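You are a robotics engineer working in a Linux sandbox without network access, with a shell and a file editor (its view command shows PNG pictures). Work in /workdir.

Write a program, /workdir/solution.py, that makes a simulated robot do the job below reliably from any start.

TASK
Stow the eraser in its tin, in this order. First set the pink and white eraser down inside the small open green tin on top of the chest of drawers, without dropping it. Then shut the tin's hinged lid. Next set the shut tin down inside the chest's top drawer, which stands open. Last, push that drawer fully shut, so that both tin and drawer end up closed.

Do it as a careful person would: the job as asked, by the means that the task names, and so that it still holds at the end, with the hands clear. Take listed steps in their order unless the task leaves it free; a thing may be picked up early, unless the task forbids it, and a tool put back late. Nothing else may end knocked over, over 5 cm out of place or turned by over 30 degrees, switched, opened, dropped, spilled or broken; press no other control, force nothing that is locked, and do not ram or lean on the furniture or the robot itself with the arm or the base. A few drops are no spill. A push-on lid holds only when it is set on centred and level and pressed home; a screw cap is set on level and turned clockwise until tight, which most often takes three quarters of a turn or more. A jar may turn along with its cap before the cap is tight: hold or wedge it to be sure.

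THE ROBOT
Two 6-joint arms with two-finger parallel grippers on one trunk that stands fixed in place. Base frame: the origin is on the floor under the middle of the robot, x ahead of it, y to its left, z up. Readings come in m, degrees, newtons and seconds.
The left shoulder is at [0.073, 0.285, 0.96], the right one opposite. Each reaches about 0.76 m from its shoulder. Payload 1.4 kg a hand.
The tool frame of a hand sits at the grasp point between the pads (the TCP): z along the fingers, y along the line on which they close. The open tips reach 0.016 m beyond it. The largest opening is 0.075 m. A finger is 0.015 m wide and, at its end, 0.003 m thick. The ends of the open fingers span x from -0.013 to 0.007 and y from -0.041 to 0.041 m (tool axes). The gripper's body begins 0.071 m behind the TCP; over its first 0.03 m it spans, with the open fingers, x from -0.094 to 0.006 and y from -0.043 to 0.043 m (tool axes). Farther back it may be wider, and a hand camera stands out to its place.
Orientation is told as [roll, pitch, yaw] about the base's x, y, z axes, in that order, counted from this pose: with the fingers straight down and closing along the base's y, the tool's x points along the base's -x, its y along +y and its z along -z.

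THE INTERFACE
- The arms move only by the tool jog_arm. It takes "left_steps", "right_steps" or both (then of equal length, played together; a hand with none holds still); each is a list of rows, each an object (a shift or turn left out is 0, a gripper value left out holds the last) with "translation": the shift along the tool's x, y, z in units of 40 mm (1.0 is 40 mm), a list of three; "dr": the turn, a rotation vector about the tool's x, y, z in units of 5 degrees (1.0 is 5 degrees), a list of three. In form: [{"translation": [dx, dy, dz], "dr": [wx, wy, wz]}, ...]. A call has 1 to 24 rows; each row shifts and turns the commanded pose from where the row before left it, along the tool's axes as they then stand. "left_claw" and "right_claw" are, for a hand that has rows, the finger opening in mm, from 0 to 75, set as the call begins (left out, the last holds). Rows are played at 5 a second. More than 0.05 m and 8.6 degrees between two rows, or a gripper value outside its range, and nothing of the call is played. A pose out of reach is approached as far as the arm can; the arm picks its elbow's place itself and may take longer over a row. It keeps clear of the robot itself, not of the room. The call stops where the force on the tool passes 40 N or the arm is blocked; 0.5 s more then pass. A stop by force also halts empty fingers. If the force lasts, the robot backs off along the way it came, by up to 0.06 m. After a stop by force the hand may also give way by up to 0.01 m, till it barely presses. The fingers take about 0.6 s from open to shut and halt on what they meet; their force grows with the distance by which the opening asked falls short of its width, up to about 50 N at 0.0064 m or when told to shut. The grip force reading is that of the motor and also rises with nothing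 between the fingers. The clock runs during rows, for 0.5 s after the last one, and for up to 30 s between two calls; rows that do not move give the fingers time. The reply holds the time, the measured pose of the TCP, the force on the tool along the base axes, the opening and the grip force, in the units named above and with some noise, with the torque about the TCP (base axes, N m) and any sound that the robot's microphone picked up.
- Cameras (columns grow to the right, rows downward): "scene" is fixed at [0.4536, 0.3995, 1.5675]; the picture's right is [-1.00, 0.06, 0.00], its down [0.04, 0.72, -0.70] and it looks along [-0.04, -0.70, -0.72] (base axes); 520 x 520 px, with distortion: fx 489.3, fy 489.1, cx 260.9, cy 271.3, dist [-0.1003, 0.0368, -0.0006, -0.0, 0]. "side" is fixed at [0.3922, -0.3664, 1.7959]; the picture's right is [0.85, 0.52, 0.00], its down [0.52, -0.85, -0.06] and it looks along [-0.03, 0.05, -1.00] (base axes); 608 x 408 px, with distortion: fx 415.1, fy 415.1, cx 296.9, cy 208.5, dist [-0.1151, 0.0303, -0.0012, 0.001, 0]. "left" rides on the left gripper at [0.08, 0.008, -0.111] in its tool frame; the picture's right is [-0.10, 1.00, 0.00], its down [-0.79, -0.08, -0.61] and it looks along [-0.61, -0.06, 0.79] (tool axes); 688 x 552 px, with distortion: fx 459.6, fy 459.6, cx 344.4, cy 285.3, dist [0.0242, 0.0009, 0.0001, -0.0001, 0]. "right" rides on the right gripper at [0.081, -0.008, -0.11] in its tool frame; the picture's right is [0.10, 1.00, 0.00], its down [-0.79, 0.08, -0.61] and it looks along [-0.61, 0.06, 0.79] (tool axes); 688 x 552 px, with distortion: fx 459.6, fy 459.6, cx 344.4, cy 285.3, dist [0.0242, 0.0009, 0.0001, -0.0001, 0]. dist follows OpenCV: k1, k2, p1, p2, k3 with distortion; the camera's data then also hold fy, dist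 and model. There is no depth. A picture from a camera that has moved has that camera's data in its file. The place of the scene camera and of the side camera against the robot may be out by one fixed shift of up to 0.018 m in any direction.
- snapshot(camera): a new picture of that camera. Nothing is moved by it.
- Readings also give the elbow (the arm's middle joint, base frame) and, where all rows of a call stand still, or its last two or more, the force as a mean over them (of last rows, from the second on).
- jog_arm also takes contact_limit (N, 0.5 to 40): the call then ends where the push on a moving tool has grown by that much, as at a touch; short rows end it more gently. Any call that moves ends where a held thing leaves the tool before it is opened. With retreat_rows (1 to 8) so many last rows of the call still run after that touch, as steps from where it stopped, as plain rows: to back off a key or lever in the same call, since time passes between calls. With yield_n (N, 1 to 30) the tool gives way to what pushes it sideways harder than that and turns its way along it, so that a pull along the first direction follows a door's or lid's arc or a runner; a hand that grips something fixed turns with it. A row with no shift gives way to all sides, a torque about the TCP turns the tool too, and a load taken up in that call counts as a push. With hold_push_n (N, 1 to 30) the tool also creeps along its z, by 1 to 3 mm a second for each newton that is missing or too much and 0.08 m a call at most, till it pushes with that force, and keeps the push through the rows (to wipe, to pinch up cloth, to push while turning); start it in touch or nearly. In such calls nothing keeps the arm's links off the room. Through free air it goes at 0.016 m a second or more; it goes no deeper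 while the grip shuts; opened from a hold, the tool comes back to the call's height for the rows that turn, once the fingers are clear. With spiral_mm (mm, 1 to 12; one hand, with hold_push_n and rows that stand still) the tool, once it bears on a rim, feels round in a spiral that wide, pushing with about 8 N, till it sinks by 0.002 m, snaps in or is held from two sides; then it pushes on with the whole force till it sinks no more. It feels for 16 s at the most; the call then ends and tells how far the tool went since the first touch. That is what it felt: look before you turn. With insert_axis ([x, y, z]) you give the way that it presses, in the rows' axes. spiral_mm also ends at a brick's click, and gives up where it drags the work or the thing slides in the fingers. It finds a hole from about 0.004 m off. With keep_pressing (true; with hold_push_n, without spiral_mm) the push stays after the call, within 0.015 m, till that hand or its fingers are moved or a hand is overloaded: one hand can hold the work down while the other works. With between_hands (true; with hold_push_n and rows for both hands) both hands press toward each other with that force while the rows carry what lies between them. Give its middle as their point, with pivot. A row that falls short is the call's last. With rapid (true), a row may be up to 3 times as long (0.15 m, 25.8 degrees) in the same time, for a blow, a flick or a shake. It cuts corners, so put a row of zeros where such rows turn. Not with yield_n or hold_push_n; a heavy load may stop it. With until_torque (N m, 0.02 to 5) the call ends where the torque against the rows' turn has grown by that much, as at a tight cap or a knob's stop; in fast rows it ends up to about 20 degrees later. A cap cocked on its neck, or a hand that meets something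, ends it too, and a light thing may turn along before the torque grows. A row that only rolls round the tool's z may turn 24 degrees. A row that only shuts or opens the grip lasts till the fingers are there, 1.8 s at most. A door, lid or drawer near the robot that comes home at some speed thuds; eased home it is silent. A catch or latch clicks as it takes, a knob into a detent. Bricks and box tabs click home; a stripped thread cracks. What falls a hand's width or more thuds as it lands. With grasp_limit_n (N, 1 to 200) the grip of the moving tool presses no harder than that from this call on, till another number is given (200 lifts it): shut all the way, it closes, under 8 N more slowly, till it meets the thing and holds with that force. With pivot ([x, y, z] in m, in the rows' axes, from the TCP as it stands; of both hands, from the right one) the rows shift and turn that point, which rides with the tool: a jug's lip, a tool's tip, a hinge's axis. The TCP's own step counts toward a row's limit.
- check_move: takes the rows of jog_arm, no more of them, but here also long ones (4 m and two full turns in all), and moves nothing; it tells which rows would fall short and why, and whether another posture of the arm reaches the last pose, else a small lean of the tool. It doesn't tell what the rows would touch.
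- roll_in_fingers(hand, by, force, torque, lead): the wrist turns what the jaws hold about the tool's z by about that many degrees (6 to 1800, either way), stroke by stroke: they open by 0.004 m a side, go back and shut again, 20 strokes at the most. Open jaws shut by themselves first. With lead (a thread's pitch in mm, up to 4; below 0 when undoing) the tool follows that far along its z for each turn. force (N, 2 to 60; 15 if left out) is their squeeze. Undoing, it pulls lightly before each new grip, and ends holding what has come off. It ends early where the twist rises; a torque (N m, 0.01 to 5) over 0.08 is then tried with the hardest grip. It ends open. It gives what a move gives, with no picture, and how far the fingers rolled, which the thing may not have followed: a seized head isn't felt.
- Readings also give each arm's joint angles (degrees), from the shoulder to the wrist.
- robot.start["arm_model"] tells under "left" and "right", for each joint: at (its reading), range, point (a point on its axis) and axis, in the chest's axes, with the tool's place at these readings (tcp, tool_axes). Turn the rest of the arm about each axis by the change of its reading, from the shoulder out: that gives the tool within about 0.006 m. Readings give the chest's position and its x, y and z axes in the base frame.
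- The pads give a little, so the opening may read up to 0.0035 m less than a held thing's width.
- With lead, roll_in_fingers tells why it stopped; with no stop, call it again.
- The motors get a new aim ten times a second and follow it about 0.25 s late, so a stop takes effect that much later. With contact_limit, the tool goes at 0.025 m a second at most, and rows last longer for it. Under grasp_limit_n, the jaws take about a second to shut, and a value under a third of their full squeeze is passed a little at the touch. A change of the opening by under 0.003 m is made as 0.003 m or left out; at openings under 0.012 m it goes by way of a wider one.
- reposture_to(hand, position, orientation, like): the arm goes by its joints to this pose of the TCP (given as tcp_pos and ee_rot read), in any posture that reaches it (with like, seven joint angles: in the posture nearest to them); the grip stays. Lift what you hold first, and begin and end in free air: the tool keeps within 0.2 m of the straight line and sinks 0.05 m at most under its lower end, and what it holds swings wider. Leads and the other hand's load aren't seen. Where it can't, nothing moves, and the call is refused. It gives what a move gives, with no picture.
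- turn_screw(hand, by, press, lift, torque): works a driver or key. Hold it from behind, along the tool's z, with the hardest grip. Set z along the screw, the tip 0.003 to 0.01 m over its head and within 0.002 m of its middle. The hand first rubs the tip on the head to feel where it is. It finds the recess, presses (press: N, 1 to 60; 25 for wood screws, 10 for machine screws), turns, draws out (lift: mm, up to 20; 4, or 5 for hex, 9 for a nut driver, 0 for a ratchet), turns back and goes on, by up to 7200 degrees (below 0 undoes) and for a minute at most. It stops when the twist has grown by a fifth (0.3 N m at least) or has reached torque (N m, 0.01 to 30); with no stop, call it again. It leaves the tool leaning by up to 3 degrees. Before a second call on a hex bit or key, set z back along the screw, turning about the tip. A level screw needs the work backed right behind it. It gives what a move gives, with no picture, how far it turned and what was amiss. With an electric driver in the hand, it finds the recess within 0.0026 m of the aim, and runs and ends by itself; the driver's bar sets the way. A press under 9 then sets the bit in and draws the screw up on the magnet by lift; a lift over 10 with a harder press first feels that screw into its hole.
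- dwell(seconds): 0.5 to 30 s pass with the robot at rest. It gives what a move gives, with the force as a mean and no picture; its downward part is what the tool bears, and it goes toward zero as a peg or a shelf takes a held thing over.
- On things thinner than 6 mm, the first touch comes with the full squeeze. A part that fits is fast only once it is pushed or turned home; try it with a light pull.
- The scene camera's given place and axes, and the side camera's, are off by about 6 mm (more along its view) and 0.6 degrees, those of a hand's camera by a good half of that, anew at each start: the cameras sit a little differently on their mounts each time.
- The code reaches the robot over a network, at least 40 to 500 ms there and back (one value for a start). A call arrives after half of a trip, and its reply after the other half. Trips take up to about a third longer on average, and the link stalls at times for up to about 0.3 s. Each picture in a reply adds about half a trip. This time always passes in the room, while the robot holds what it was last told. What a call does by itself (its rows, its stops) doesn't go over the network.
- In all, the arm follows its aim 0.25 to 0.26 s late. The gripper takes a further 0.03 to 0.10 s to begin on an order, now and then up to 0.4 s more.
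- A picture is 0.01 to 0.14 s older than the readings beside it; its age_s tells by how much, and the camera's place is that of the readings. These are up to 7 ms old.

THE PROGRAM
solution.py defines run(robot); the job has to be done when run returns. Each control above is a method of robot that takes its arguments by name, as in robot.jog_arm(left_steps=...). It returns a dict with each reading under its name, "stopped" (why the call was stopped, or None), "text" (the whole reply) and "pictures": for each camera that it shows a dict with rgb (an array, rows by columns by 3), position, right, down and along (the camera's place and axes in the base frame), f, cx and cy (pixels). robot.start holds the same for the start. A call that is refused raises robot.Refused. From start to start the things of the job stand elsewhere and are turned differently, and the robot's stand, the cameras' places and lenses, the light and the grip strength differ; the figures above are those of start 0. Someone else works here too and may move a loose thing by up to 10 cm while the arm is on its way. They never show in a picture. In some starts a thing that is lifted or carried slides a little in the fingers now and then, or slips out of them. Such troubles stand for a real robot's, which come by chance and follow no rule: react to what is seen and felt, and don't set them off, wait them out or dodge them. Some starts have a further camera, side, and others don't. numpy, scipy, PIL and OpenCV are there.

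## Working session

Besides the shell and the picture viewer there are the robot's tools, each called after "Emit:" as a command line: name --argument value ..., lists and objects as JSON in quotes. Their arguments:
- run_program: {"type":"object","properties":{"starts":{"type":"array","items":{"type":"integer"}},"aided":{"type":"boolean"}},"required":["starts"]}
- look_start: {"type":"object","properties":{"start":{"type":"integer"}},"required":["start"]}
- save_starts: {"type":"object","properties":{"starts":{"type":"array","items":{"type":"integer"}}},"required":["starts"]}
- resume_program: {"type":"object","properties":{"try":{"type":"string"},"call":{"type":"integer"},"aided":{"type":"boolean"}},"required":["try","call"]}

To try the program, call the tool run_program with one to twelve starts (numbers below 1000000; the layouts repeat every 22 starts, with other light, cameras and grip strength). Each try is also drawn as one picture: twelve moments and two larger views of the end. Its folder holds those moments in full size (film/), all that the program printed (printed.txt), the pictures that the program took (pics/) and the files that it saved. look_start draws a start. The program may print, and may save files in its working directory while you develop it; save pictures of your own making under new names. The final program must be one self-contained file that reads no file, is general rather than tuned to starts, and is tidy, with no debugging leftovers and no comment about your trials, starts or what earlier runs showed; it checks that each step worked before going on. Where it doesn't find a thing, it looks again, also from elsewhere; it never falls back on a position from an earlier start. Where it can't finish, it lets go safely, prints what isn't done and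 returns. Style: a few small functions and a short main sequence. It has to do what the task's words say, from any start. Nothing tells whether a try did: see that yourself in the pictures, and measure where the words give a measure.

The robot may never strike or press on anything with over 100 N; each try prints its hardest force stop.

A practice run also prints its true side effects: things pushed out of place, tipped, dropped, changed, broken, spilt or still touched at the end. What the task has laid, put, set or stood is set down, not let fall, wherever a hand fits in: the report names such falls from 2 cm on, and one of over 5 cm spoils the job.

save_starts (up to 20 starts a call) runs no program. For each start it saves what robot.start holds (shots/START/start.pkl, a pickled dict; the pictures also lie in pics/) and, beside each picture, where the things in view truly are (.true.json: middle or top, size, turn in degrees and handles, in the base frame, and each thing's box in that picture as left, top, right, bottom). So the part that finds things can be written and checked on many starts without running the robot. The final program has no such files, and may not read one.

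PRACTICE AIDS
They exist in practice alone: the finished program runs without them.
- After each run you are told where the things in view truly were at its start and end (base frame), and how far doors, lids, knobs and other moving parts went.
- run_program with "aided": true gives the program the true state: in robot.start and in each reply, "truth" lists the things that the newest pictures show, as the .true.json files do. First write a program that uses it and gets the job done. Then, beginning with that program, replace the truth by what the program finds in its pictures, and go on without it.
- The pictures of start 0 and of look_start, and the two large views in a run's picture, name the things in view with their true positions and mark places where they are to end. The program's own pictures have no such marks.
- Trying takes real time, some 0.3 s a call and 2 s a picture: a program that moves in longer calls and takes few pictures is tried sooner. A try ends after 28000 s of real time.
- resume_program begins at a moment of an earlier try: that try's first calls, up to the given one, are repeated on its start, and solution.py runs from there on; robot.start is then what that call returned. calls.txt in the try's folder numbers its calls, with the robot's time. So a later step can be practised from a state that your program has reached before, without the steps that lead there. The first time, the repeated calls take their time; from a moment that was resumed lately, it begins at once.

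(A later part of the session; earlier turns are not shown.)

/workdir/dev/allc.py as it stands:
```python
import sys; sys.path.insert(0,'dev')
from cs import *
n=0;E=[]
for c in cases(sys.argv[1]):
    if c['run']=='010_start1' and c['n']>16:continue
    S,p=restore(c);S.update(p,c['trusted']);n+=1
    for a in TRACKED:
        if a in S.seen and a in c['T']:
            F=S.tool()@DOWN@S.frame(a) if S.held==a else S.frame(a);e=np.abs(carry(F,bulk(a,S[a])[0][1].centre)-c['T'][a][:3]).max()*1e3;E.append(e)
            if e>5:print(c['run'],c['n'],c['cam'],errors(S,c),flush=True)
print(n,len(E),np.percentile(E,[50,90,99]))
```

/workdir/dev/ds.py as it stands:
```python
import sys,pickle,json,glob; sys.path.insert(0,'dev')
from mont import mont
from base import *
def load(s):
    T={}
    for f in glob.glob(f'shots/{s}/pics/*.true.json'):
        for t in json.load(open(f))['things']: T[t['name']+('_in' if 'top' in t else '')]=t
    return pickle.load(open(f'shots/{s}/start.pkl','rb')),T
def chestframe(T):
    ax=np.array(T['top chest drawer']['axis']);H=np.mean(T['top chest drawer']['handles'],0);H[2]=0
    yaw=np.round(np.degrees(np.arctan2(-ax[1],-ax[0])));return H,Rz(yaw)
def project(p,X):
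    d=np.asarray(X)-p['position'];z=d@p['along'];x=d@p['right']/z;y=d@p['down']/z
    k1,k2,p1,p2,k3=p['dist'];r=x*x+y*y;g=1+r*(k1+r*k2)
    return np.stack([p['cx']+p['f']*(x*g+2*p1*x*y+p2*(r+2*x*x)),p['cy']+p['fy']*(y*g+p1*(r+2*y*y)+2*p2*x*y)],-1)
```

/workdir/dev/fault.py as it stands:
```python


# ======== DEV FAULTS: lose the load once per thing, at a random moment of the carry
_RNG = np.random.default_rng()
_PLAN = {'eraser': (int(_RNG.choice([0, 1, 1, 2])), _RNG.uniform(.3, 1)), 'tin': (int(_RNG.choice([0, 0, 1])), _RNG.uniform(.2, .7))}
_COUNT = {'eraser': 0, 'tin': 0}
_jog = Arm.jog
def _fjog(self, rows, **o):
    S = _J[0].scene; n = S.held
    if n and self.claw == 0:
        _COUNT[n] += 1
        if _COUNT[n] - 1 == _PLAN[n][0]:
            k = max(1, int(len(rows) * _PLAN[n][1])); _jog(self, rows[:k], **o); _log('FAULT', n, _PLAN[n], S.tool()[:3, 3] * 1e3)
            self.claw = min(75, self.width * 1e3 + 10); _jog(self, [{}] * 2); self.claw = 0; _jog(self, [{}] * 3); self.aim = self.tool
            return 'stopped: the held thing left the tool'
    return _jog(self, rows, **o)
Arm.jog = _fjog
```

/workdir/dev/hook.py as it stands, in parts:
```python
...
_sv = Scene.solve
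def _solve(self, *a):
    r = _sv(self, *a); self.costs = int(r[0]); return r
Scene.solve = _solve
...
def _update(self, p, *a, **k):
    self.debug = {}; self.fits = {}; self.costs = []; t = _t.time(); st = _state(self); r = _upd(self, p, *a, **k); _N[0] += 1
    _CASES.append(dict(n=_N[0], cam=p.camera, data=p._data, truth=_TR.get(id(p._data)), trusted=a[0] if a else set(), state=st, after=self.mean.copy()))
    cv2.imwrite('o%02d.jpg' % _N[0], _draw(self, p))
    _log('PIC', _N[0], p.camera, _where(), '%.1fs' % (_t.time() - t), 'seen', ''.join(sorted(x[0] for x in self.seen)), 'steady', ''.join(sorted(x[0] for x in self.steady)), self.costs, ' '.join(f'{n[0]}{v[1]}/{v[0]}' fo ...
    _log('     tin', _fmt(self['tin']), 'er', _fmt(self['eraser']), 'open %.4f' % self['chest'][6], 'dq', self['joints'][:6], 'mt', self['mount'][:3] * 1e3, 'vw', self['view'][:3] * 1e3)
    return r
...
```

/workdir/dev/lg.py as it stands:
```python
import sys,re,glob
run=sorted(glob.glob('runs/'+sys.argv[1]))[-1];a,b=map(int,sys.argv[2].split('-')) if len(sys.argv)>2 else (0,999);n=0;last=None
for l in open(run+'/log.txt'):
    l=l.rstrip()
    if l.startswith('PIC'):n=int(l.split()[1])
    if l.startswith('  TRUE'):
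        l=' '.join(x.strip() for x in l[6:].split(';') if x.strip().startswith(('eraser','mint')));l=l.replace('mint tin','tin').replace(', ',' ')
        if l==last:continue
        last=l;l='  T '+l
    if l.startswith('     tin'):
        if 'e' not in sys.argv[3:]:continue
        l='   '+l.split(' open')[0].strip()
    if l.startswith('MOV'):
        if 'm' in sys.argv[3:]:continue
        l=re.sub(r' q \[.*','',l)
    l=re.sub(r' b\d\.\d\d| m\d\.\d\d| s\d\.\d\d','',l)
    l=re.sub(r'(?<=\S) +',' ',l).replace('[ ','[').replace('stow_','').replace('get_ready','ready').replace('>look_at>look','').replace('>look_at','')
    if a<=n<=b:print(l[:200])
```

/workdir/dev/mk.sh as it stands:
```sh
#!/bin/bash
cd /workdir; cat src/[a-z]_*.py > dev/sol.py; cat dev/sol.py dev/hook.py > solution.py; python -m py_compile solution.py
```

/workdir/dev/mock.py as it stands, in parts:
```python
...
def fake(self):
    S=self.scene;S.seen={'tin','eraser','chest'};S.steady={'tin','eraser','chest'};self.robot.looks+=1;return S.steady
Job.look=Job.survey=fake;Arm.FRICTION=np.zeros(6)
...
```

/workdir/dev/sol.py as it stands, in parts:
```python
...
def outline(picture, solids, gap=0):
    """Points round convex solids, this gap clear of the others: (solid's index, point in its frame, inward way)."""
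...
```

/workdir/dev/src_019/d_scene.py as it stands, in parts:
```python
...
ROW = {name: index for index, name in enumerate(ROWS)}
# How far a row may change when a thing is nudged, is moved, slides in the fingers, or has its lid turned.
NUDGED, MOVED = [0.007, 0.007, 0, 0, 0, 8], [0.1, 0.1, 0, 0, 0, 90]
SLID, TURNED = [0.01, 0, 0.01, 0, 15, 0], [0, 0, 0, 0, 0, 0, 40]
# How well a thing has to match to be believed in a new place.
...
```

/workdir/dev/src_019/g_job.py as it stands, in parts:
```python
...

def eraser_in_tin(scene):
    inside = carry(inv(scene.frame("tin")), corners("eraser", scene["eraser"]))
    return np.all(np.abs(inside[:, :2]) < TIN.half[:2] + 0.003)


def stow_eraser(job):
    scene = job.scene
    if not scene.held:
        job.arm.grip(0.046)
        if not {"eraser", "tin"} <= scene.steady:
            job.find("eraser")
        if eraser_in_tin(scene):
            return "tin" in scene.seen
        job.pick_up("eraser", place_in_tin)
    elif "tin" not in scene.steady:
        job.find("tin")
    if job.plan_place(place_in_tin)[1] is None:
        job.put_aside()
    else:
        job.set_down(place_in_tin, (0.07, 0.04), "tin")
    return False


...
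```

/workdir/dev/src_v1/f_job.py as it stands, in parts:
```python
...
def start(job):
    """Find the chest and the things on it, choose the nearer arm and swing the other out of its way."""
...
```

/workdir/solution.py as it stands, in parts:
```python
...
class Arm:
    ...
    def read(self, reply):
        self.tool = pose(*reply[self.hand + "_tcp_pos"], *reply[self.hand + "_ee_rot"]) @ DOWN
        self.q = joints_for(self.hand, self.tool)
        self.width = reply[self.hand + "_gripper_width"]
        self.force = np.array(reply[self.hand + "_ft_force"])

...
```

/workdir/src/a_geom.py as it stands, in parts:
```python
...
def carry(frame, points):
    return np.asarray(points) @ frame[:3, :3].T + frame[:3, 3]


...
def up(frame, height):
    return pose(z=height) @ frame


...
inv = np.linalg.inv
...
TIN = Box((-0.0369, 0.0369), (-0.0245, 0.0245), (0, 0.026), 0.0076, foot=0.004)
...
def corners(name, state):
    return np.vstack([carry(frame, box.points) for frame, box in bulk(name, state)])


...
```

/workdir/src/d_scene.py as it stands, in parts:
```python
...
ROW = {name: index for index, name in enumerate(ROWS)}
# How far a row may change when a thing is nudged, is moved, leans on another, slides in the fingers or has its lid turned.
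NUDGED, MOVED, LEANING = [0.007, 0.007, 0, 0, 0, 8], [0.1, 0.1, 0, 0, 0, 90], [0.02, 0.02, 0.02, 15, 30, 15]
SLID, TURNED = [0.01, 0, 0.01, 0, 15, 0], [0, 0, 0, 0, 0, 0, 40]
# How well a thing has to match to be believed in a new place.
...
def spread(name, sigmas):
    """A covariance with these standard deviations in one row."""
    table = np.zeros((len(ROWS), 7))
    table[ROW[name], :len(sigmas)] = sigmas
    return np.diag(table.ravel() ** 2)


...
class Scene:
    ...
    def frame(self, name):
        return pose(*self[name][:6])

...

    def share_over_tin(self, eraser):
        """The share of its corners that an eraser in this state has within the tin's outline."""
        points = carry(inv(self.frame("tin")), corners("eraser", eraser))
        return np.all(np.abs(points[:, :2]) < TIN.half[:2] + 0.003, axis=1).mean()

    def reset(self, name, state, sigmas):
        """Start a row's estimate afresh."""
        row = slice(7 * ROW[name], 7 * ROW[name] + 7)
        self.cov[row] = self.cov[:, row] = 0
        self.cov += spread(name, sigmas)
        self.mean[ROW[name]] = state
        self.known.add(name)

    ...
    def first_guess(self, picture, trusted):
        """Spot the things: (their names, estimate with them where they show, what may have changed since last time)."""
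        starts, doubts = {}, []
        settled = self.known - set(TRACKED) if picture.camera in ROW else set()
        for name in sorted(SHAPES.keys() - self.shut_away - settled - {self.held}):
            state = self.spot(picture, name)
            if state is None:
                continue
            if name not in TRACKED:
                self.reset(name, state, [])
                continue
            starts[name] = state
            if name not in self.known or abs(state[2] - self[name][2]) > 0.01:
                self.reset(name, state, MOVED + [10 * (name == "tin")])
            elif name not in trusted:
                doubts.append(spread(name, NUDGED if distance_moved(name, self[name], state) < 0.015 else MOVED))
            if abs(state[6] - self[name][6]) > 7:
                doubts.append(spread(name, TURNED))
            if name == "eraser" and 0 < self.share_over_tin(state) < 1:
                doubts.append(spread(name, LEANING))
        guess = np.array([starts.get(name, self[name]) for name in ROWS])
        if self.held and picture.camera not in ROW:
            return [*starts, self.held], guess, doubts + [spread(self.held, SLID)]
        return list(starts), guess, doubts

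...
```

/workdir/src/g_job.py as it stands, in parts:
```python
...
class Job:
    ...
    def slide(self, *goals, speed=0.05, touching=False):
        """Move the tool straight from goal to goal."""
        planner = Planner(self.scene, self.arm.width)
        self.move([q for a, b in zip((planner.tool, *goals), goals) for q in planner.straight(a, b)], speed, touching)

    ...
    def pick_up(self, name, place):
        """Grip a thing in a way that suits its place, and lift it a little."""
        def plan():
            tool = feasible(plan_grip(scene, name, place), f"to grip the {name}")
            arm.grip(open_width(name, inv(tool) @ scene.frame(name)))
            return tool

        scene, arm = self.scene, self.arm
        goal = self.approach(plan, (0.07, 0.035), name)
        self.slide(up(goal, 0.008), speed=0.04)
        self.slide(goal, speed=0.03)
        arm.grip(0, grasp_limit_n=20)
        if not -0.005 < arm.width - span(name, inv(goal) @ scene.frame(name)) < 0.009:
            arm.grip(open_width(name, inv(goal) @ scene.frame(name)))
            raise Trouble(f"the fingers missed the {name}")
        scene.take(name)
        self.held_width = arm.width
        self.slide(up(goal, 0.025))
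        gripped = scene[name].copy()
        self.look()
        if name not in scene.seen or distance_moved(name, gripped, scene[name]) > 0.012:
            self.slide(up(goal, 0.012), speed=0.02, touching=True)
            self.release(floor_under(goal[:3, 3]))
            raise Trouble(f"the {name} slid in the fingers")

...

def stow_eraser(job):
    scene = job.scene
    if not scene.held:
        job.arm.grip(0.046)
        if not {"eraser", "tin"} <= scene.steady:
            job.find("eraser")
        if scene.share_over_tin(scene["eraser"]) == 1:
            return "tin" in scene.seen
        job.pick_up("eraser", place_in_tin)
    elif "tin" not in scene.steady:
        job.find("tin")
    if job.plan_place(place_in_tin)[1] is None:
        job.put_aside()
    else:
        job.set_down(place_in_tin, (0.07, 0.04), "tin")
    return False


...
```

```bash
cd /workdir; export OMP_NUM_THREADS=1 OPENBLAS_NUM_THREADS=1; python - <<'E'
import pickle,glob,numpy as np
R=[]
for f in glob.glob('shots/*/start.pkl'):
    d=pickle.load(open(f,'rb'))
    for h in('left','right'):
        p=d['pictures'][h];R.append([*p['rgb'].shape[:2],p['f'],p['cx'],p['cy']])
print(np.min(R,0),np.max(R,0),len(R))
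E
(python dev/allc.py '019*' > dev/r1.txt 2>&1 & python dev/mock.py '[0,1,2,3,5,7,9,10,13,17,20]' > dev/r2.txt 2>&1; wait); cut -c1-150 dev/r1.txt | tail -12; cut -c1-230 dev/r2.txt
```

```text
[552.  688.  459.6 344.4 285.3] [552.  688.  459.6 344.4 285.3] 280
019_start155 30 right  t[-13.3  -3.2  -0.5] 0.1
019_start155 45 scene  t[-0.6 -8.4  0. ] -2.2
019_start155 48 scene  t[-0.4 -8.4  0. ] -2.4
019_start155 49 side  t[-1.1 -5.2  0. ] 1.1
019_start158 1 scene  t[ 0.4 -4.2  0. ] -0.8 e[ 1.1 -5.4 -0. ] 2.9
019_start158 27 right  tH[-1.7  5.3  5.6] -0.2
019_start158 29 right  t[-1.8  8.1 -0.1] -0.2
019_start159 1 scene  t[ 0.2 -1.   0. ] -0.8 e[ -0.9 -13.2  -0. ] 46.0
019_start159 2 side  t[-0.2  1.2  0. ] -0.5 e[-2.7 -6.8 -0. ] 22.8
019_start159 3 scene  t[-0.2  1.   0. ] -0.7 e[-2.5 -7.1 -0. ] 23.9
019_start159 6 scene  t[0.1 0.5 0. ] -0.5 e[-2.1 -5.8 -0. ] 24.4
345 469 [1.3 3.3 8.6]
0  2s 92s L58 v[ 22. -27. -24.] v[ -3. -36. -12.] push  ['Not done: find the things, set the eraser dow']
1  2s 77s L58 v[ 11. -26. -42.] v[ -6. -34. -18.] push  ['Not done: find the things, set the eraser dow']
2  2s 88s L58 v[ 19. -26. -30.] v[ -3. -35. -12.] push  ['Not done: find the things, set the eraser dow']
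3  2s 83s L58 v[ 20. -29. -30.] v[ -0. -37.  -6.] push  ['Not done: find the things, set the eraser dow']
5  2s 90s L58 v[ 22. -25. -24.] v[ -0. -35.  -6.] push  ['Not done: find the things, set the eraser dow']
7  2s 78s L58 v[ 11. -26. -42.] v[ -6. -34. -18.] push  ['Not done: find the things, set the eraser dow']
9  2s 91s L58 v[ 22. -27. -24.] v[ -3. -36. -12.] push  ['Not done: find the things, set the eraser dow']
10  2s 78s L58 v[ 11. -26. -42.] v[ -6. -34. -18.] push  ['Not done: find the things, set the eraser dow']
13  2s 85s L58 v[ 16. -25. -36.] v[ -3. -34. -12.] push  ['Not done: find the things, set the eraser dow']
17  2s 77s L58 v[ 11. -26. -42.] v[ -6. -34. -18.] push  ['Not done: find the things, set the eraser dow']
20  2s 80s L58 v[ 16. -26. -36.] v[ -3. -35. -12.] push  ['Not done: find the things, set the eraser dow']
```

```bash
cd /workdir; export OMP_NUM_THREADS=1 OPENBLAS_NUM_THREADS=1; sed -i "s/    S=self.scene;S.seen=/    S=self.scene;S.known.add('finger');S.seen=/" dev/mock.py; (python dev/mock.py '[0,1,2,3,4,5,6,7,8,9]' > dev/r1.txt 2>&1 & python dev/mock.py '[10,11,12,13,15,16,17,18,19,20,14]' > dev/r2.txt 2>&1; wait); cat dev/r1.txt dev/r2.txt | sed 's/v\[[^]]*\]//g; s/  */ /g; s/\. / /g' | cut -c1-200
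```

```text
0 7s 82s L17 e[ -0 -15 180.] >[ 20 -19 0 -4 0.] t[ 0 -5 -0.] >[ -6 -10 -15 0 -0.] push [ -0 -0 -6 -46 23 110.] 
1 8s 85s L17 e[ -0 -30 0.] >[ 4 -21 0 -4 -0.] t[ 0 -0 180.] >[ -6 -10 -15 0 -0.] push [ -0 -0 -6 -50 0 90.] 
2 7s 79s L17 e[ -0 -15 180.] >[ 15 -21 0 -4 0.] t[-0 0 -0.] >[ -6 -10 -15 0 0.] push [ -0 -0 -6 -46 23 110.] 
3 6s 82s L17 e[ -0 0 180.] >[ 8 -20 0 4 -0.] t[ 0 -0 -180.] >[ -6 -10 -15 0 -0.] push [ -0 0 -6 -50 -0 90.] 
4 8s 86s L17 e[ 0 -15 0.] >[ 17 -11 0 4 -0.] t[ -0 -15 0.] >[ -6 -10 -15 -0 -0.] push [ -0 0 -6 -50 0 90.] 
5 8s 82s L17 e[ 0 0 -0.] >[ 3 -26 0 -4 -0.] t[-0 -0 0.] >[ -6 -5 -15 0 -0.] push [ -0 6 -6 -46 23 110.] 
6 7s 82s L17 e[-0 -5 0.] >[ 14 -20 0 -4 0.] t[ -0 -5 180.] >[ -6 -10 -15 -0 -0.] push [ -0 -0 -6 -50 -0 90.] 
7 8s 81s L17 e[ -0 -30 180.] >[ 3 -20 0 -4 -0.] t[ 0 -0 -0.] >[ -6 -10 -15 -0 0.] push [ -0 0 -6 -50 -0 90.] 
8 9s 88s L17 e[ 0 -20 -0.] >[ 4 -11 0 -4 0.] t[ 0 -5 180.] >[ -6 -10 -15 0 -0.] push [ -0 -0 -6 -50 0 90.] 
9 10s 81s L17 e[-0 -0 0.] >[ 7 -14 0 4 -0.] t[ 0 0 180.] >[ -6 -10 -15 0 -0.] push [ -0 0 -6 -46 23 110.] 
10 8s 79s L17 e[ 0 -10 -180.] >[ 6 -17 0 -4 0.] t[ 0 -10 -0.] >[ -6 -10 -15 -0 0.] push [ -0 -0 -6 -50 -0 90.] 
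11 7s 82s L17 e[ 0 0 -0.] >[ 15 -12 0 -4 0.] t[ -0 -0 180.] >[ -6 -10 -15 0 -0.] push [ -0 0 -6 -46 23 110.] 
12 4s 89s L17 e[ 12 -5 179.] >[ 11 -14 0 8 -0.] t[-0 0 -0.] >[ -6 -10 -15 0 0.] push [ -0 0 -6 -50 -0 90.] 
13 13s 96s L17 e[ -0 -10 180.] >[ 16 -19 0 4 -0.] t[ 0 -5 -180.] >[ -6 -10 -15 0 0.] push [ -0 -0 -6 -46 23 110.] 
15 8s 90s L17 e[ 0 -5 -0.] >[ 3 -15 0 -4 -0.] t[ 0 0 -180.] >[ -6 -10 -15 0 0.] push [ -0 -0 -6 -50 -0 90.] 
16 8s 83s L17 e[ 0 -25 -0.] >[ 14 -16 0 4 0.] t[ 0 -0 0.] >[ -6 -10 -15 0 0.] push [ -0 0 -6 -46 23 110.] 
17 7s 79s L17 e[ 0 -10 180.] >[ 6 -13 0 -4 0.] t[ 0 -10 -0.] >[ -6 -10 -15 -0 -0.] push [ -0 0 -6 -50 -0 90.] 
18 11s 85s L17 e[ 0 0 180.] >[ 7 -19 0 -4 -0.] t[-0 0 0.] >[ -6 -10 -15 0 -0.] push [ -0 -0 -6 -46 23 110.] 
19 18s 89s L17 e[ 0 10 -180.] >[ 8 -18 0 4 -0.] t[ 0 -0 180.] >[ -6 -10 -15 -0 -0.] push [ -0 -0 -6 -46 23 110.] 
20 14s 80s L17 e[ 0 -5 0.] >[ 11 -18 0 0 5.] t[-0 0 0.] >[ -6 -10 -15 -0 -0.] push [ -0 -0 -6 -50 0 90.] 
14 9s 6s L9 push ['the arm finds no way to grip the eraser', 'Not done: set the eraser down in the tin, shu']
```

```bash
cd /workdir; python - <<'E'
s=open('dev/fault.py').read()
s=s.replace("_PLAN = {'eraser': (int(_RNG.choice([0, 1, 1, 2])), _RNG.uniform(.3, 1)), 'tin': (int(_RNG.choice([0, 0, 1])), _RNG.uniform(.2, .7))}","_PLAN = {'eraser': (1, _RNG.uniform(.7, .88)), 'tin': (int(_RNG.choice([0, 0, 1])), _RNG.uniform(.3, .7))}\nif _PLAN['tin'][0] == 0: _PLAN['tin'] = (0, _RNG.uniform(.5, 1))")
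s=s.replace("[{}] * 2","[self.aim] * 2").replace("[{}] * 3","[self.aim] * 3")
open('dev/fault.py','w').write(s)
E
bash dev/mk.sh; cat dev/fault.py >> solution.py; python -m py_compile solution.py
```

```text
(no output)
```

Emit:
run_program --starts '[110,112,114,115,118,119]' --aided true

```text
start 110: the program ran to its end; ended at 629 s after 383 calls; force stops 0; side effects: eraser tipped; eraser was dropped, not set down; picture: runs/021_start110/film.png
truly, at the start (base frame, m): eraser middle [0.369, -0.628, 0.806], turned 113.0 degrees; mint tin top [0.468, -0.501, 0.802], turned 14.0 degrees; mint tin lid middle [0.465, -0.465, 0.849], turned to 105.0 degrees (shut 0.0, open 105.0); mint tin middle [0.468, -0.501, 0.813], turned 4.0 degrees; top chest drawer inside top [0.5, -0.26, 0.653], turned -135.0 degrees; top chest drawer middle [0.458, -0.217, 0.679], slid to 0.17 (shut 0.0, open 0.343); stapler middle [0.622, -0.552, 0.816], turned 145.0 degrees; mug middle [0.502, -0.672, 0.847], turned 165.0 degrees; face towel middle [0.636, -0.296, 0.803], its own corners [[0.841, -0.292, 0.803], [0.64, -0.1, 0.806], [0.44, -0.3, 0.803], [0.646, -0.491, 0.803]], 100% lying open; stapler arm middle [0.621, -0.551, 0.841], turned to -0.0 degrees (shut 0.0, open 9.0)
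truly, at the end (base frame, m): eraser middle [0.443, -0.534, 0.812], turned -178.0 degrees; mint tin top [0.468, -0.5, 0.802], turned 14.0 degrees; mint tin lid middle [0.465, -0.465, 0.849], turned to 105.0 degrees (shut 0.0, open 105.0); mint tin middle [0.468, -0.5, 0.813], turned 4.0 degrees; top chest drawer inside top [0.5, -0.26, 0.653], turned -135.0 degrees; top chest drawer middle [0.458, -0.217, 0.679], slid to 0.17 (shut 0.0, open 0.343); face towel middle [0.636, -0.296, 0.803], its own corners [[0.841, -0.292, 0.803], [0.64, -0.1, 0.806], [0.44, -0.3, 0.803], [0.646, -0.491, 0.803]], 100% lying open; stapler arm middle [0.621, -0.551, 0.841], turned to -0.0 degrees (shut 0.0, open 9.0); stapler middle [0.622, -0.552, 0.816], turned 145.0 degrees; mug middle [0.502, -0.672, 0.847], turned 165.0 degrees; hairbrush middle [0.635, -0.126, 0.673], turned -135.0 degrees; wash bowl middle [0.75, -0.064, 0.83], turned 135.0 degrees; paint box middle [0.891, -0.254, 0.808], turned -135.0 degrees; second chest drawer middle [0.577, -0.337, 0.515], slid to 0.0 (shut 0.0, open 0.343)
truly, parts that move: mint tin lid turns from 0 (shut) to 105 (open) degrees: 105 at the start, 105 to 105 on the way, 105 at the end; top chest drawer slides from 0 (shut) to 343 (open) mm: 170 at the start, 170 to 170 on the way, 170 at the end; stapler arm turns from 0 (shut) to 9 (open) degrees: -0 at the start, -0 to -0 on the way, -0 at the end; second chest drawer slides from 0 (shut) to 343 (open) mm: 0 at the start, 0 to 0 on the way, 0 at the end
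Trying again: the eraser slipped out of the fingers
Trying again: the eraser is not to be seen
Trying again: the eraser is not to be seen
Trying again: the eraser is not to be seen
Trying again: the eraser is not to be seen
Trying again: the eraser is not to be seen
Trying again: the eraser is not to be seen
Trying again: the eraser is not to be seen
Not done: set the eraser down in the tin, shut the lid, set the tin down in the drawer, push the drawer shut

start 112: the program ran to its end; ended at 302 s after 150 calls; force stops 0; side effects: eraser tipped; picture: runs/021_start112/film.png
truly, at the start (base frame, m): eraser middle [0.368, -0.706, 0.806], turned 171.0 degrees; mint tin top [0.429, -0.55, 0.802], turned -9.0 degrees; mint tin lid middle [0.44, -0.516, 0.849], turned to 105.0 degrees (shut 0.0, open 105.0); mint tin middle [0.429, -0.55, 0.813], turned -19.0 degrees; top chest drawer inside top [0.5, -0.33, 0.653], turned -135.0 degrees; top chest drawer middle [0.458, -0.288, 0.679], slid to 0.17 (shut 0.0, open 0.343); mug middle [0.502, -0.742, 0.847], turned 165.0 degrees
truly, at the end (base frame, m): mint tin lid middle [0.434, -0.476, 0.683], turned to -0.0 degrees (shut 0.0, open 105.0); top chest drawer middle [0.578, -0.408, 0.679], slid to -0.0 (shut 0.0, open 0.343); face towel middle [0.637, -0.366, 0.803], its own corners [[0.841, -0.362, 0.803], [0.641, -0.17, 0.806], [0.441, -0.368, 0.803], [0.644, -0.562, 0.803]], 100% lying open; wash bowl middle [0.75, -0.134, 0.83], turned 135.0 degrees; hairbrush middle [0.756, -0.318, 0.673], turned -135.0 degrees; stapler middle [0.622, -0.622, 0.816], turned 145.0 degrees; second chest drawer middle [0.577, -0.408, 0.515], slid to 0.0 (shut 0.0, open 0.343); stapler arm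 middle [0.621, -0.621, 0.841], turned to -0.0 degrees (shut 0.0, open 9.0)
truly, parts that move: mint tin lid turns from 0 (shut) to 105 (open) degrees: 105 at the start, -0 to 105 on the way, -0 at the end; top chest drawer slides from 0 (shut) to 343 (open) mm: 170 at the start, 0 to 170.1 on the way, -0 at the end; stapler arm turns from 0 (shut) to 9 (open) degrees: -0 at the start, -0 to -0 on the way, -0 at the end; second chest drawer slides from 0 (shut) to 343 (open) mm: 0 at the start, 0 to 0 on the way, 0 at the end; third chest drawer slides from 0 (shut) to 343 (open) mm: 0 at the start, 0 to 0 on the way, 0 at the end
Trying again: the eraser slipped out of the fingers
Trying again: stopped: the held thing left the tool
Trying again: the tin met something before its place
Trying again: the tin met something before its place
Trying again: the tin met something before its place
Trying again: the tin met something before its place
Done: the eraser is in the shut tin, and the tin in the shut drawer.

start 114: the program ran to its end; ended at 371 s after 240 calls; force stops 0; side effects: none; picture: runs/021_start114/film.png
truly, at the start (base frame, m): eraser middle [0.464, -0.478, 0.806], turned 16.0 degrees; mint tin top [0.578, -0.429, 0.802], turned -30.0 degrees; mint tin lid middle [0.602, -0.401, 0.849], turned to 105.0 degrees (shut 0.0, open 105.0); mint tin middle [0.578, -0.429, 0.813], turned -40.0 degrees; top chest drawer inside top [0.571, -0.26, 0.653], turned -135.0 degrees; top chest drawer middle [0.528, -0.217, 0.679], slid to 0.17 (shut 0.0, open 0.343)
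truly, at the end (base frame, m): eraser middle [0.561, -0.426, 0.822], turned -40.0 degrees; mint tin top [0.579, -0.428, 0.802], turned -31.0 degrees; mint tin lid middle [0.603, -0.401, 0.849], turned to 105.0 degrees (shut 0.0, open 105.0); mint tin middle [0.579, -0.428, 0.813], turned -41.0 degrees; top chest drawer inside top [0.571, -0.26, 0.653], turned -135.0 degrees; top chest drawer middle [0.528, -0.217, 0.679], slid to 0.17 (shut 0.0, open 0.343); face towel middle [0.707, -0.296, 0.803], its own corners [[0.912, -0.292, 0.803], [0.711, -0.1, 0.806], [0.51, -0.3, 0.803], [0.716, -0.491, 0.803]], 100% lying open; stapler middle [0.693, -0.552, 0.816], turned 145.0 degrees; stapler arm middle [0.692, -0.551, 0.841], turned to -0.0 degrees (shut 0.0, open 9.0); mug middle [0.573, -0.672, 0.847], turned 165.0 degrees; hairbrush middle [0.706, -0.126, 0.673], turned -135.0 degrees; wash bowl middle [0.82, -0.064, 0.83], turned 135.0 degrees; second chest drawer middle [0.648, -0.337, 0.515], slid to 0.0 (shut 0.0, open 0.343); paint box middle [0.961, -0.254, 0.808], turned -135.0 degrees
truly, parts that move: mint tin lid turns from 0 (shut) to 105 (open) degrees: 105 at the start, 105 to 105 on the way, 105 at the end; top chest drawer slides from 0 (shut) to 343 (open) mm: 170 at the start, 170 to 170 on the way, 170 at the end; stapler arm turns from 0 (shut) to 9 (open) degrees: -0 at the start, -0 to -0 on the way, -0 at the end; second chest drawer slides from 0 (shut) to 343 (open) mm: 0 at the start, 0 to 0 on the way, 0 at the end
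Trying again: the eraser is not where it was
Trying again: the eraser slipped out of the fingers
Trying again: the eraser is not where it was
Trying again: the eraser is not to be seen
Trying again: the eraser is not to be seen
Trying again: the eraser is not to be seen
Trying again: the eraser is not to be seen
Trying again: the eraser is not to be seen
Not done: set the eraser down in the tin, shut the lid, set the tin down in the drawer, push the drawer shut

start 115: the program ran to its end; ended at 260 s after 124 calls; force stops 0; side effects: none; picture: runs/021_start115/film.png
truly, at the start (base frame, m): eraser middle [0.272, -0.674, 0.806], turned -82.0 degrees; mint tin top [0.233, -0.501, 0.802], turned 80.0 degrees; mint tin lid middle [0.2, -0.488, 0.849], turned to 105.0 degrees (shut 0.0, open 105.0); mint tin middle [0.233, -0.501, 0.813], turned 70.0 degrees; top chest drawer inside top [0.429, -0.33, 0.653], turned -135.0 degrees; top chest drawer middle [0.387, -0.288, 0.679], slid to 0.17 (shut 0.0, open 0.343); mug middle [0.431, -0.742, 0.847], turned 165.0 degrees; stapler arm middle [0.55, -0.621, 0.841], turned to -0.0 degrees (shut 0.0, open 9.0); stapler middle [0.552, -0.622, 0.816], turned 145.0 degrees
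truly, at the end (base frame, m): mint tin top [0.435, -0.407, 0.654], turned 56.0 degrees; mint tin middle [0.435, -0.407, 0.666], turned 46.0 degrees; top chest drawer middle [0.507, -0.408, 0.679], slid to -0.0 (shut 0.0, open 0.343); face towel middle [0.566, -0.367, 0.803], its own corners [[0.771, -0.362, 0.803], [0.57, -0.171, 0.806], [0.369, -0.371, 0.803], [0.575, -0.562, 0.803]], 100% lying open; wash bowl middle [0.679, -0.134, 0.83], turned 135.0 degrees; hairbrush middle [0.686, -0.318, 0.673], turned -135.0 degrees; second chest drawer middle [0.507, -0.408, 0.515], slid to 0.0 (shut 0.0, open 0.343); stapler middle [0.552, -0.622, 0.816], turned 145.0 degrees; paint box middle [0.82, -0.325, 0.808], turned -135.0 degrees; stapler arm middle [0.55, -0.621, 0.841], turned to -0.0 degrees (shut 0.0, open 9.0)
truly, parts that move: mint tin lid turns from 0 (shut) to 105 (open) degrees: 105 at the start, -0 to 105 on the way, -0 at the end; top chest drawer slides from 0 (shut) to 343 (open) mm: 170 at the start, 0 to 170 on the way, -0 at the end; stapler arm turns from 0 (shut) to 9 (open) degrees: -0 at the start, -0 to -0 on the way, -0 at the end; second chest drawer slides from 0 (shut) to 343 (open) mm: 0 at the start, 0 to 0 on the way, 0 at the end
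Trying again: the eraser is not where it was
Trying again: the eraser slipped out of the fingers
Trying again: stopped: the held thing left the tool
Trying again: the tin slipped out of the fingers
Done: the eraser is in the shut tin, and the tin in the shut drawer.

start 118: the program ran to its end; ended at 225 s after 99 calls; force stops 0; side effects: eraser was dropped, not set down; picture: runs/021_start118/film.png
truly, at the start (base frame, m): eraser middle [0.539, -0.257, 0.806], turned 49.0 degrees; mint tin top [0.533, -0.143, 0.802], turned 173.0 degrees; mint tin lid middle [0.522, -0.178, 0.849], turned to 105.0 degrees (shut 0.0, open 105.0); mint tin middle [0.533, -0.143, 0.813], turned 163.0 degrees; top chest drawer inside top [0.537, -0.03, 0.653], turned -90.0 degrees; top chest drawer middle [0.477, -0.03, 0.679], slid to 0.17 (shut 0.0, open 0.343); wash bowl middle [0.575, 0.285, 0.83], turned 180.0 degrees; hairbrush middle [0.538, 0.16, 0.673], turned -90.0 degrees; face towel middle [0.66, 0.04, 0.803], its own corners [[0.801, 0.188, 0.803], [0.524, 0.182, 0.806], [0.523, -0.101, 0.803], [0.804, -0.091, 0.803]], 100% lying open
truly, at the end (base frame, m): eraser middle [0.588, -0.127, 0.663], turned 90.0 degrees; mint tin lid middle [0.598, -0.121, 0.683], turned to -0.0 degrees (shut 0.0, open 105.0); mint tin middle [0.598, -0.121, 0.666], turned -90.0 degrees; top chest drawer middle [0.647, -0.03, 0.679], slid to -0.0 (shut 0.0, open 0.343); face towel middle [0.66, 0.04, 0.803], its own corners [[0.801, 0.188, 0.803], [0.523, 0.182, 0.806], [0.523, -0.102, 0.803], [0.804, -0.092, 0.803]], 100% lying open; wash bowl middle [0.575, 0.285, 0.83], turned 180.0 degrees; hairbrush middle [0.709, 0.16, 0.673], turned -90.0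 degrees; second chest drawer middle [0.647, -0.03, 0.515], slid to 0.0 (shut 0.0, open 0.343); stapler middle [0.83, -0.15, 0.816], turned -170.0 degrees; stapler arm middle [0.829, -0.151, 0.841], turned to -0.0 degrees (shut 0.0, open 9.0); sponge middle [0.791, 0.447, 1.066]; paint box middle [0.81, 0.25, 0.808], turned -90.0 degrees
truly, parts that move: mint tin lid turns from 0 (shut) to 105 (open) degrees: 105 at the start, -0 to 105 on the way, -0 at the end; top chest drawer slides from 0 (shut) to 343 (open) mm: 170 at the start, 0 to 170 on the way, -0 at the end; stapler arm turns from 0 (shut) to 9 (open) degrees: -0 at the start, -0 to -0 on the way, -0 at the end; second chest drawer slides from 0 (shut) to 343 (open) mm: 0 at the start, 0 to 0 on the way, 0 at the end; third chest drawer slides from 0 (shut) to 343 (open) mm: 0 at the start, 0 to 0 on the way, 0 at the end
Trying again: the eraser slipped out of the fingers
Trying again: stopped: the held thing left the tool
Trying again: the tin met something before its place
Done: the eraser is in the shut tin, and the tin in the shut drawer.

start 119: the program ran to its end; ended at 223 s after 118 calls; force stops 0; side effects: eraser tipped; picture: runs/021_start119/film.png
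truly, at the start (base frame, m): eraser middle [0.313, -0.6, 0.806], turned -100.0 degrees; mint tin top [0.411, -0.373, 0.802], turned -106.0 degrees; mint tin lid middle [0.443, -0.388, 0.849], turned to 105.0 degrees (shut 0.0, open 105.0); mint tin middle [0.411, -0.373, 0.813], turned -116.0 degrees; top chest drawer middle [0.458, -0.217, 0.679], slid to 0.17 (shut 0.0, open 0.343); mug middle [0.502, -0.672, 0.847], turned 165.0 degrees; stapler arm middle [0.621, -0.551, 0.841], turned to -0.0 degrees (shut 0.0, open 9.0); stapler middle [0.622, -0.552, 0.816], turned 145.0 degrees; face towel middle [0.636, -0.296, 0.803], its own corners [[0.841, -0.292, 0.803], [0.64, -0.1, 0.806], [0.44, -0.3, 0.803], [0.646, -0.491, 0.803]], 100% lying open
truly, at the end (base frame, m): eraser middle [0.408, -0.43, 0.827], turned -106.0 degrees; mint tin top [0.414, -0.373, 0.802], turned -101.0 degrees; mint tin lid middle [0.448, -0.385, 0.849], turned to 105.0 degrees (shut 0.0, open 105.0); mint tin middle [0.414, -0.373, 0.813], turned -111.0 degrees; top chest drawer middle [0.458, -0.217, 0.679], slid to 0.17 (shut 0.0, open 0.343); stapler middle [0.622, -0.552, 0.816], turned 145.0 degrees; stapler arm middle [0.621, -0.551, 0.841], turned to -0.0 degrees (shut 0.0, open 9.0); mug middle [0.502, -0.672, 0.847], turned 165.0 degrees; face towel middle [0.636, -0.296, 0.803], its own corners [[0.841, -0.292, 0.803], [0.64, -0.1, 0.806], [0.44, -0.3, 0.803], [0.646, -0.491, 0.803]], 100% lying open; hairbrush middle [0.635, -0.126, 0.673], turned -135.0 degrees
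truly, parts that move: mint tin lid turns from 0 (shut) to 105 (open) degrees: 105 at the start, 105 to 105 on the way, 105 at the end; top chest drawer slides from 0 (shut) to 343 (open) mm: 170 at the start, 170 to 170 on the way, 170 at the end; stapler arm turns from 0 (shut) to 9 (open) degrees: -0 at the start, -0 to -0 on the way, -0 at the end; second chest drawer slides from 0 (shut) to 343 (open) mm: 0 at the start, 0 to 0 on the way, 0 at the end
Trying again: the eraser slipped out of the fingers
Trying again: the eraser is not where it was
Trying again: the eraser is not where it was
Trying again: the eraser is not where it was
Trying again: the eraser is not where it was
Trying again: the eraser is not where it was
Trying again: the eraser is not where it was
Trying again: the eraser is not where it was
Not done: set the eraser down in the tin, shut the lid, set the tin down in the drawer, push the drawer shut
```

```bash
cd /workdir; grep FAULT runs/021*/log.txt | sed 's/runs.021_start//;s/.log.txt:FAULT//; s/\(0\.[0-9][0-9]\)[0-9]*/\1/'; for s in 114 115 119; do echo == $s; n=$(awk '/^PIC/{n=$2} /^FAULT eraser/{print n}' runs/021_start$s/log.txt); python dev/lg.py 021_start$s $n-$((n+8)) e m | sed 's/ tin lid.*//; s/^   tin \[[^]]*\]//' | tr '\n' ' ' | sed 's/PIC/\nPIC/g' | cut -c1-170; echo; done
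```

```text
110 eraser (1, 0.82) [ 196.2 -227.    89.2]
112 eraser (1, 0.77) [ 161.1 -245.    81.3]
112 tin (0, 0.97) [ 148.9 -210.2   43.4]
114 eraser (1, 0.73) [ 154.4 -127.8   92.7]
115 eraser (1, 0.81) [  72.9 -267.8   83. ]
115 tin (0, 0.82) [  34.  -265.    46.4]
118 eraser (1, 0.75) [  37.5 -147.3  114.7]
118 tin (0, 0.96) [  38.4 -112.4   43.6]
119 eraser (1, 0.74) [  81.3 -190.6   79.6]
== 114

PIC 16 right eraser>pick_up>look 0.3s seen ce steady ce 17 e31/32 c35/35  er [2.9 -0.7 -20.4|-0.1 15.3 -0.3|0.0] FAULT eraser (1, 0.7385550665319636) [154.4 -127.8 92.7] 
PIC 17 scene survey 0.5s seen ct steady ct 15 t27/27 c152/154  er [161.9 -124.8 0.0|0.0 0.0 15.9|0.0] GRIP eraser 46.0 w 45.9 
PIC 18 right eraser>find 0.4s seen t steady t 17 t144/151 c7/7  er [161.9 -124.8 0.0|0.0 0.0 15.9|0.0] 
PIC 19 scene eraser>find>survey 0.3s seen ct steady ct 15 t25/26 c144/147  er [161.9 -124.8 0.0|0.0 0.0 15.9|0.0] 
PIC 20 right eraser>find 0.6s seen cet steady ct 58 e31/64 t117/145 c16/16  er [164.7 -100.1 -30.3|0.0 0.0 -3.0|0.0] 
PIC 21 right eraser>find 0.4s seen ct steady ct 20 t114/123 c11/11  er [164.7 -100.3 -30.3|0.0 0.0 -3.0|0.0] 
PIC 22 scene eraser>find>survey 0.3s seen ct steady ct 15 t26/27 c157/157  er [164.8 -100.3 -30.3|0.0 0.0 -3.0|0.0] 
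PIC 23 right eraser>find 0.6s seen cet steady ct 38 e54/62 t105/133 c19/24  er [170.7 -105.1 -28.2|-11.4 15.5 -2.7|0.0] 
PIC 24 right eraser>find 0.5s seen ct steady ct 18 t133/151 c13/13  er [170.7 -105.1 -28.2|-11.4 15.5 -2.7|0.0] 

== 115

PIC 22 right eraser>pick_up>look 0.2s seen ce steady ce 15 e32/32 c16/16  er [5.7 0.0 -18.2|0.3 9.9 0.1|0.0] FAULT eraser (1, 0.8140435239573689) [72.9 -267.8 83. ]   T e
PIC 23 scene survey 0.4s seen cet steady ct 33 e17/17 t43/49 c97/109  er [143.3 -233.0 0.0|0.0 0.0 -40.2|0.0] 
PIC 24 side survey 0.3s seen cet steady cet 33 e11/12 t24/26 c162/180  er [142.8 -233.8 -0.2|0.0 0.0 -39.0|0.0] GRIP eraser 46.0 w 45.9 
PIC 25 right eraser>pick_up>look 0.2s seen ce steady ce 18 e86/87 c11/11  er [143.0 -233.8 -0.1|0.0 0.0 -40.8|0.0] 
PIC 26 right eraser>pick_up>look 0.2s seen e steady e 16 e90/91 c7/7  er [143.1 -234.1 -0.3|0.0 0.0 -40.9|0.0] GRIP eraser>pick_up 0.0 w 22.1   T eraser: [0.331 -0.561 0.
PIC 27 right eraser>pick_up>look 0.3s seen e steady e 15 e31/31 c6/6  er [7.8 -0.0 -18.5|-0.3 0.4 0.3|0.0]   T eraser: [0.236 -0.503 0.883] yaw 70.0 tilt 3 
PIC 28 right eraser>set_down>look 0.3s seen et steady et 32 t125/131 e31/31 c8/8  er [7.8 -0.0 -18.4|-0.2 0.3 0.3|0.0]   T eraser: [0.233 -0.501 0.849] yaw 69.0 tilt 3 
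PIC 29 right eraser>set_down>look 0.3s seen et steady et 34 t106/119 e31/31 c10/10  er [7.9 -0.0 -18.4|-0.2 0.3 0.2|0.0] GRIP eraser>set_down>release 26.5 w 26.0   T eras
PIC 30 right eraser>set_down>look 0.4s seen cet steady cet 34 e75/75 t117/130 c15/15  er [29.6 -259.7 2.8|0.0 0.0 114.7|0.0] GRIP eraser 46.0 w 46.1 GRIP shut_lid 0.0 w 0

== 119

PIC 12 right eraser>pick_up>look 0.2s seen ce steady ce 16 e30/30 c14/14  er [7.3 -0.0 -18.2|-0.3 0.6 0.4|0.0] FAULT eraser (1, 0.7456386328076361) [81.3 -190.6 79.6]   T
PIC 13 scene survey 0.2s seen ct steady ct 17 t28/30 c138/145  er [84.7 -197.2 0.0|0.0 0.0 -67.1|0.0] GRIP eraser 46.0 w 46.4 
PIC 14 right eraser>find 0.6s seen ct steady c 21 t125/143 c17/17  er [84.7 -197.2 0.0|0.0 0.0 -67.1|0.0] 
PIC 15 scene eraser>find>survey 0.2s seen ct steady ct 16 t29/30 c137/145  er [84.7 -197.2 0.0|0.0 0.0 -67.1|0.0] 
PIC 16 right eraser>find 0.3s seen ct steady ct 18 t92/103 c53/54  er [84.7 -197.2 0.0|0.0 0.0 -67.1|0.0] 
PIC 17 scene eraser>find>survey 0.2s seen ct steady ct 16 t30/30 c137/144  er [84.7 -197.2 0.0|0.0 0.0 -67.1|0.0] 
PIC 18 right eraser>find 0.2s seen ct steady ct 18 t82/92 c38/38  er [84.7 -197.2 0.0|0.0 0.0 -67.1|0.0] 
PIC 19 scene eraser>find>survey 0.2s seen ct steady ct 16 t24/29 c141/150  er [84.7 -197.2 0.0|0.0 0.0 -67.1|0.0] 
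PIC 20 right eraser>find 0.3s seen ct steady ct 20 t92/105 c44/44  er [84.7 -197.2 0.0|0.0 0.0 -67.1|0.0] 
```

```bash
cd /workdir; cat > dev/sub.py <<'E'
def sub(f,*pairs):
    s=open('/workdir/src/'+f).read()
    for a,b in pairs:
        assert s.count(a)==1,(f,a,s.count(a));s=s.replace(a,b)
    open('/workdir/src/'+f,'w').write(s)
E
cp dev/src_019/f_plans.py src/f_plans.py; python - <<'E'
import sys;sys.path.insert(0,'dev');from sub import sub
sub('d_scene.py',('''# How far a row may change when a thing is nudged, is moved, leans on another, slides in the fingers or has its lid turned.
NUDGED, MOVED, LEANING = [0.007, 0.007, 0, 0, 0, 8], [0.1, 0.1, 0, 0, 0, 90], [0.02, 0.02, 0.02, 15, 30, 15]
''','''# How far a row may change when a thing is nudged, is moved, slides in the fingers, or has its lid turned.
NUDGED, MOVED = [0.007, 0.007, 0, 0, 0, 8], [0.1, 0.1, 0, 0, 0, 90]
'''),('> 0.01:\n                self.reset(name, state, MOVED','> 0.05:\n                self.reset(name, state, MOVED'),
('''            if name == "eraser" and 0 < self.share_over_tin(state) < 1:
                doubts.append(spread(name, LEANING))
''',''),('''    def share_over_tin(self, eraser):
        """The share of its corners that an eraser in this state has within the tin's outline."""
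        points = carry(inv(self.frame("tin")), corners("eraser", eraser))
        return np.all(np.abs(points[:, :2]) < TIN.half[:2] + 0.003, axis=1).mean()

''',''))
sub('g_job.py',('if scene.share_over_tin(scene["eraser"]) == 1:','if eraser_in_tin(scene):'),
('def stow_eraser(job):','''def eraser_in_tin(scene):
    inside = carry(inv(scene.frame("tin")), corners("eraser", scene["eraser"]))
    return np.all(np.abs(inside[:, :2]) < TIN.half[:2] + 0.003)


def stow_eraser(job):'''),
('''        self.slide(up(goal, 0.025))
        gripped''','''        self.slide(up(goal, 0.025), touching=True)
        gripped'''))
h=open('dev/hook.py').read()
h=h.replace("r = _sv(self, *a); self.costs = int(r[0]); return r","r = _sv(self, *a); self.costs = (self.costs + [int(r[0])])[-2 ** 4:] if len(a[0]) or not self.costs else [int(r[0])]; return r").replace("self.costs, ' '.join","min(self.costs or [0]), ' '.join")
open('dev/hook.py','w').write(h)
E
bash dev/mk.sh
```

```text
(no output)
```

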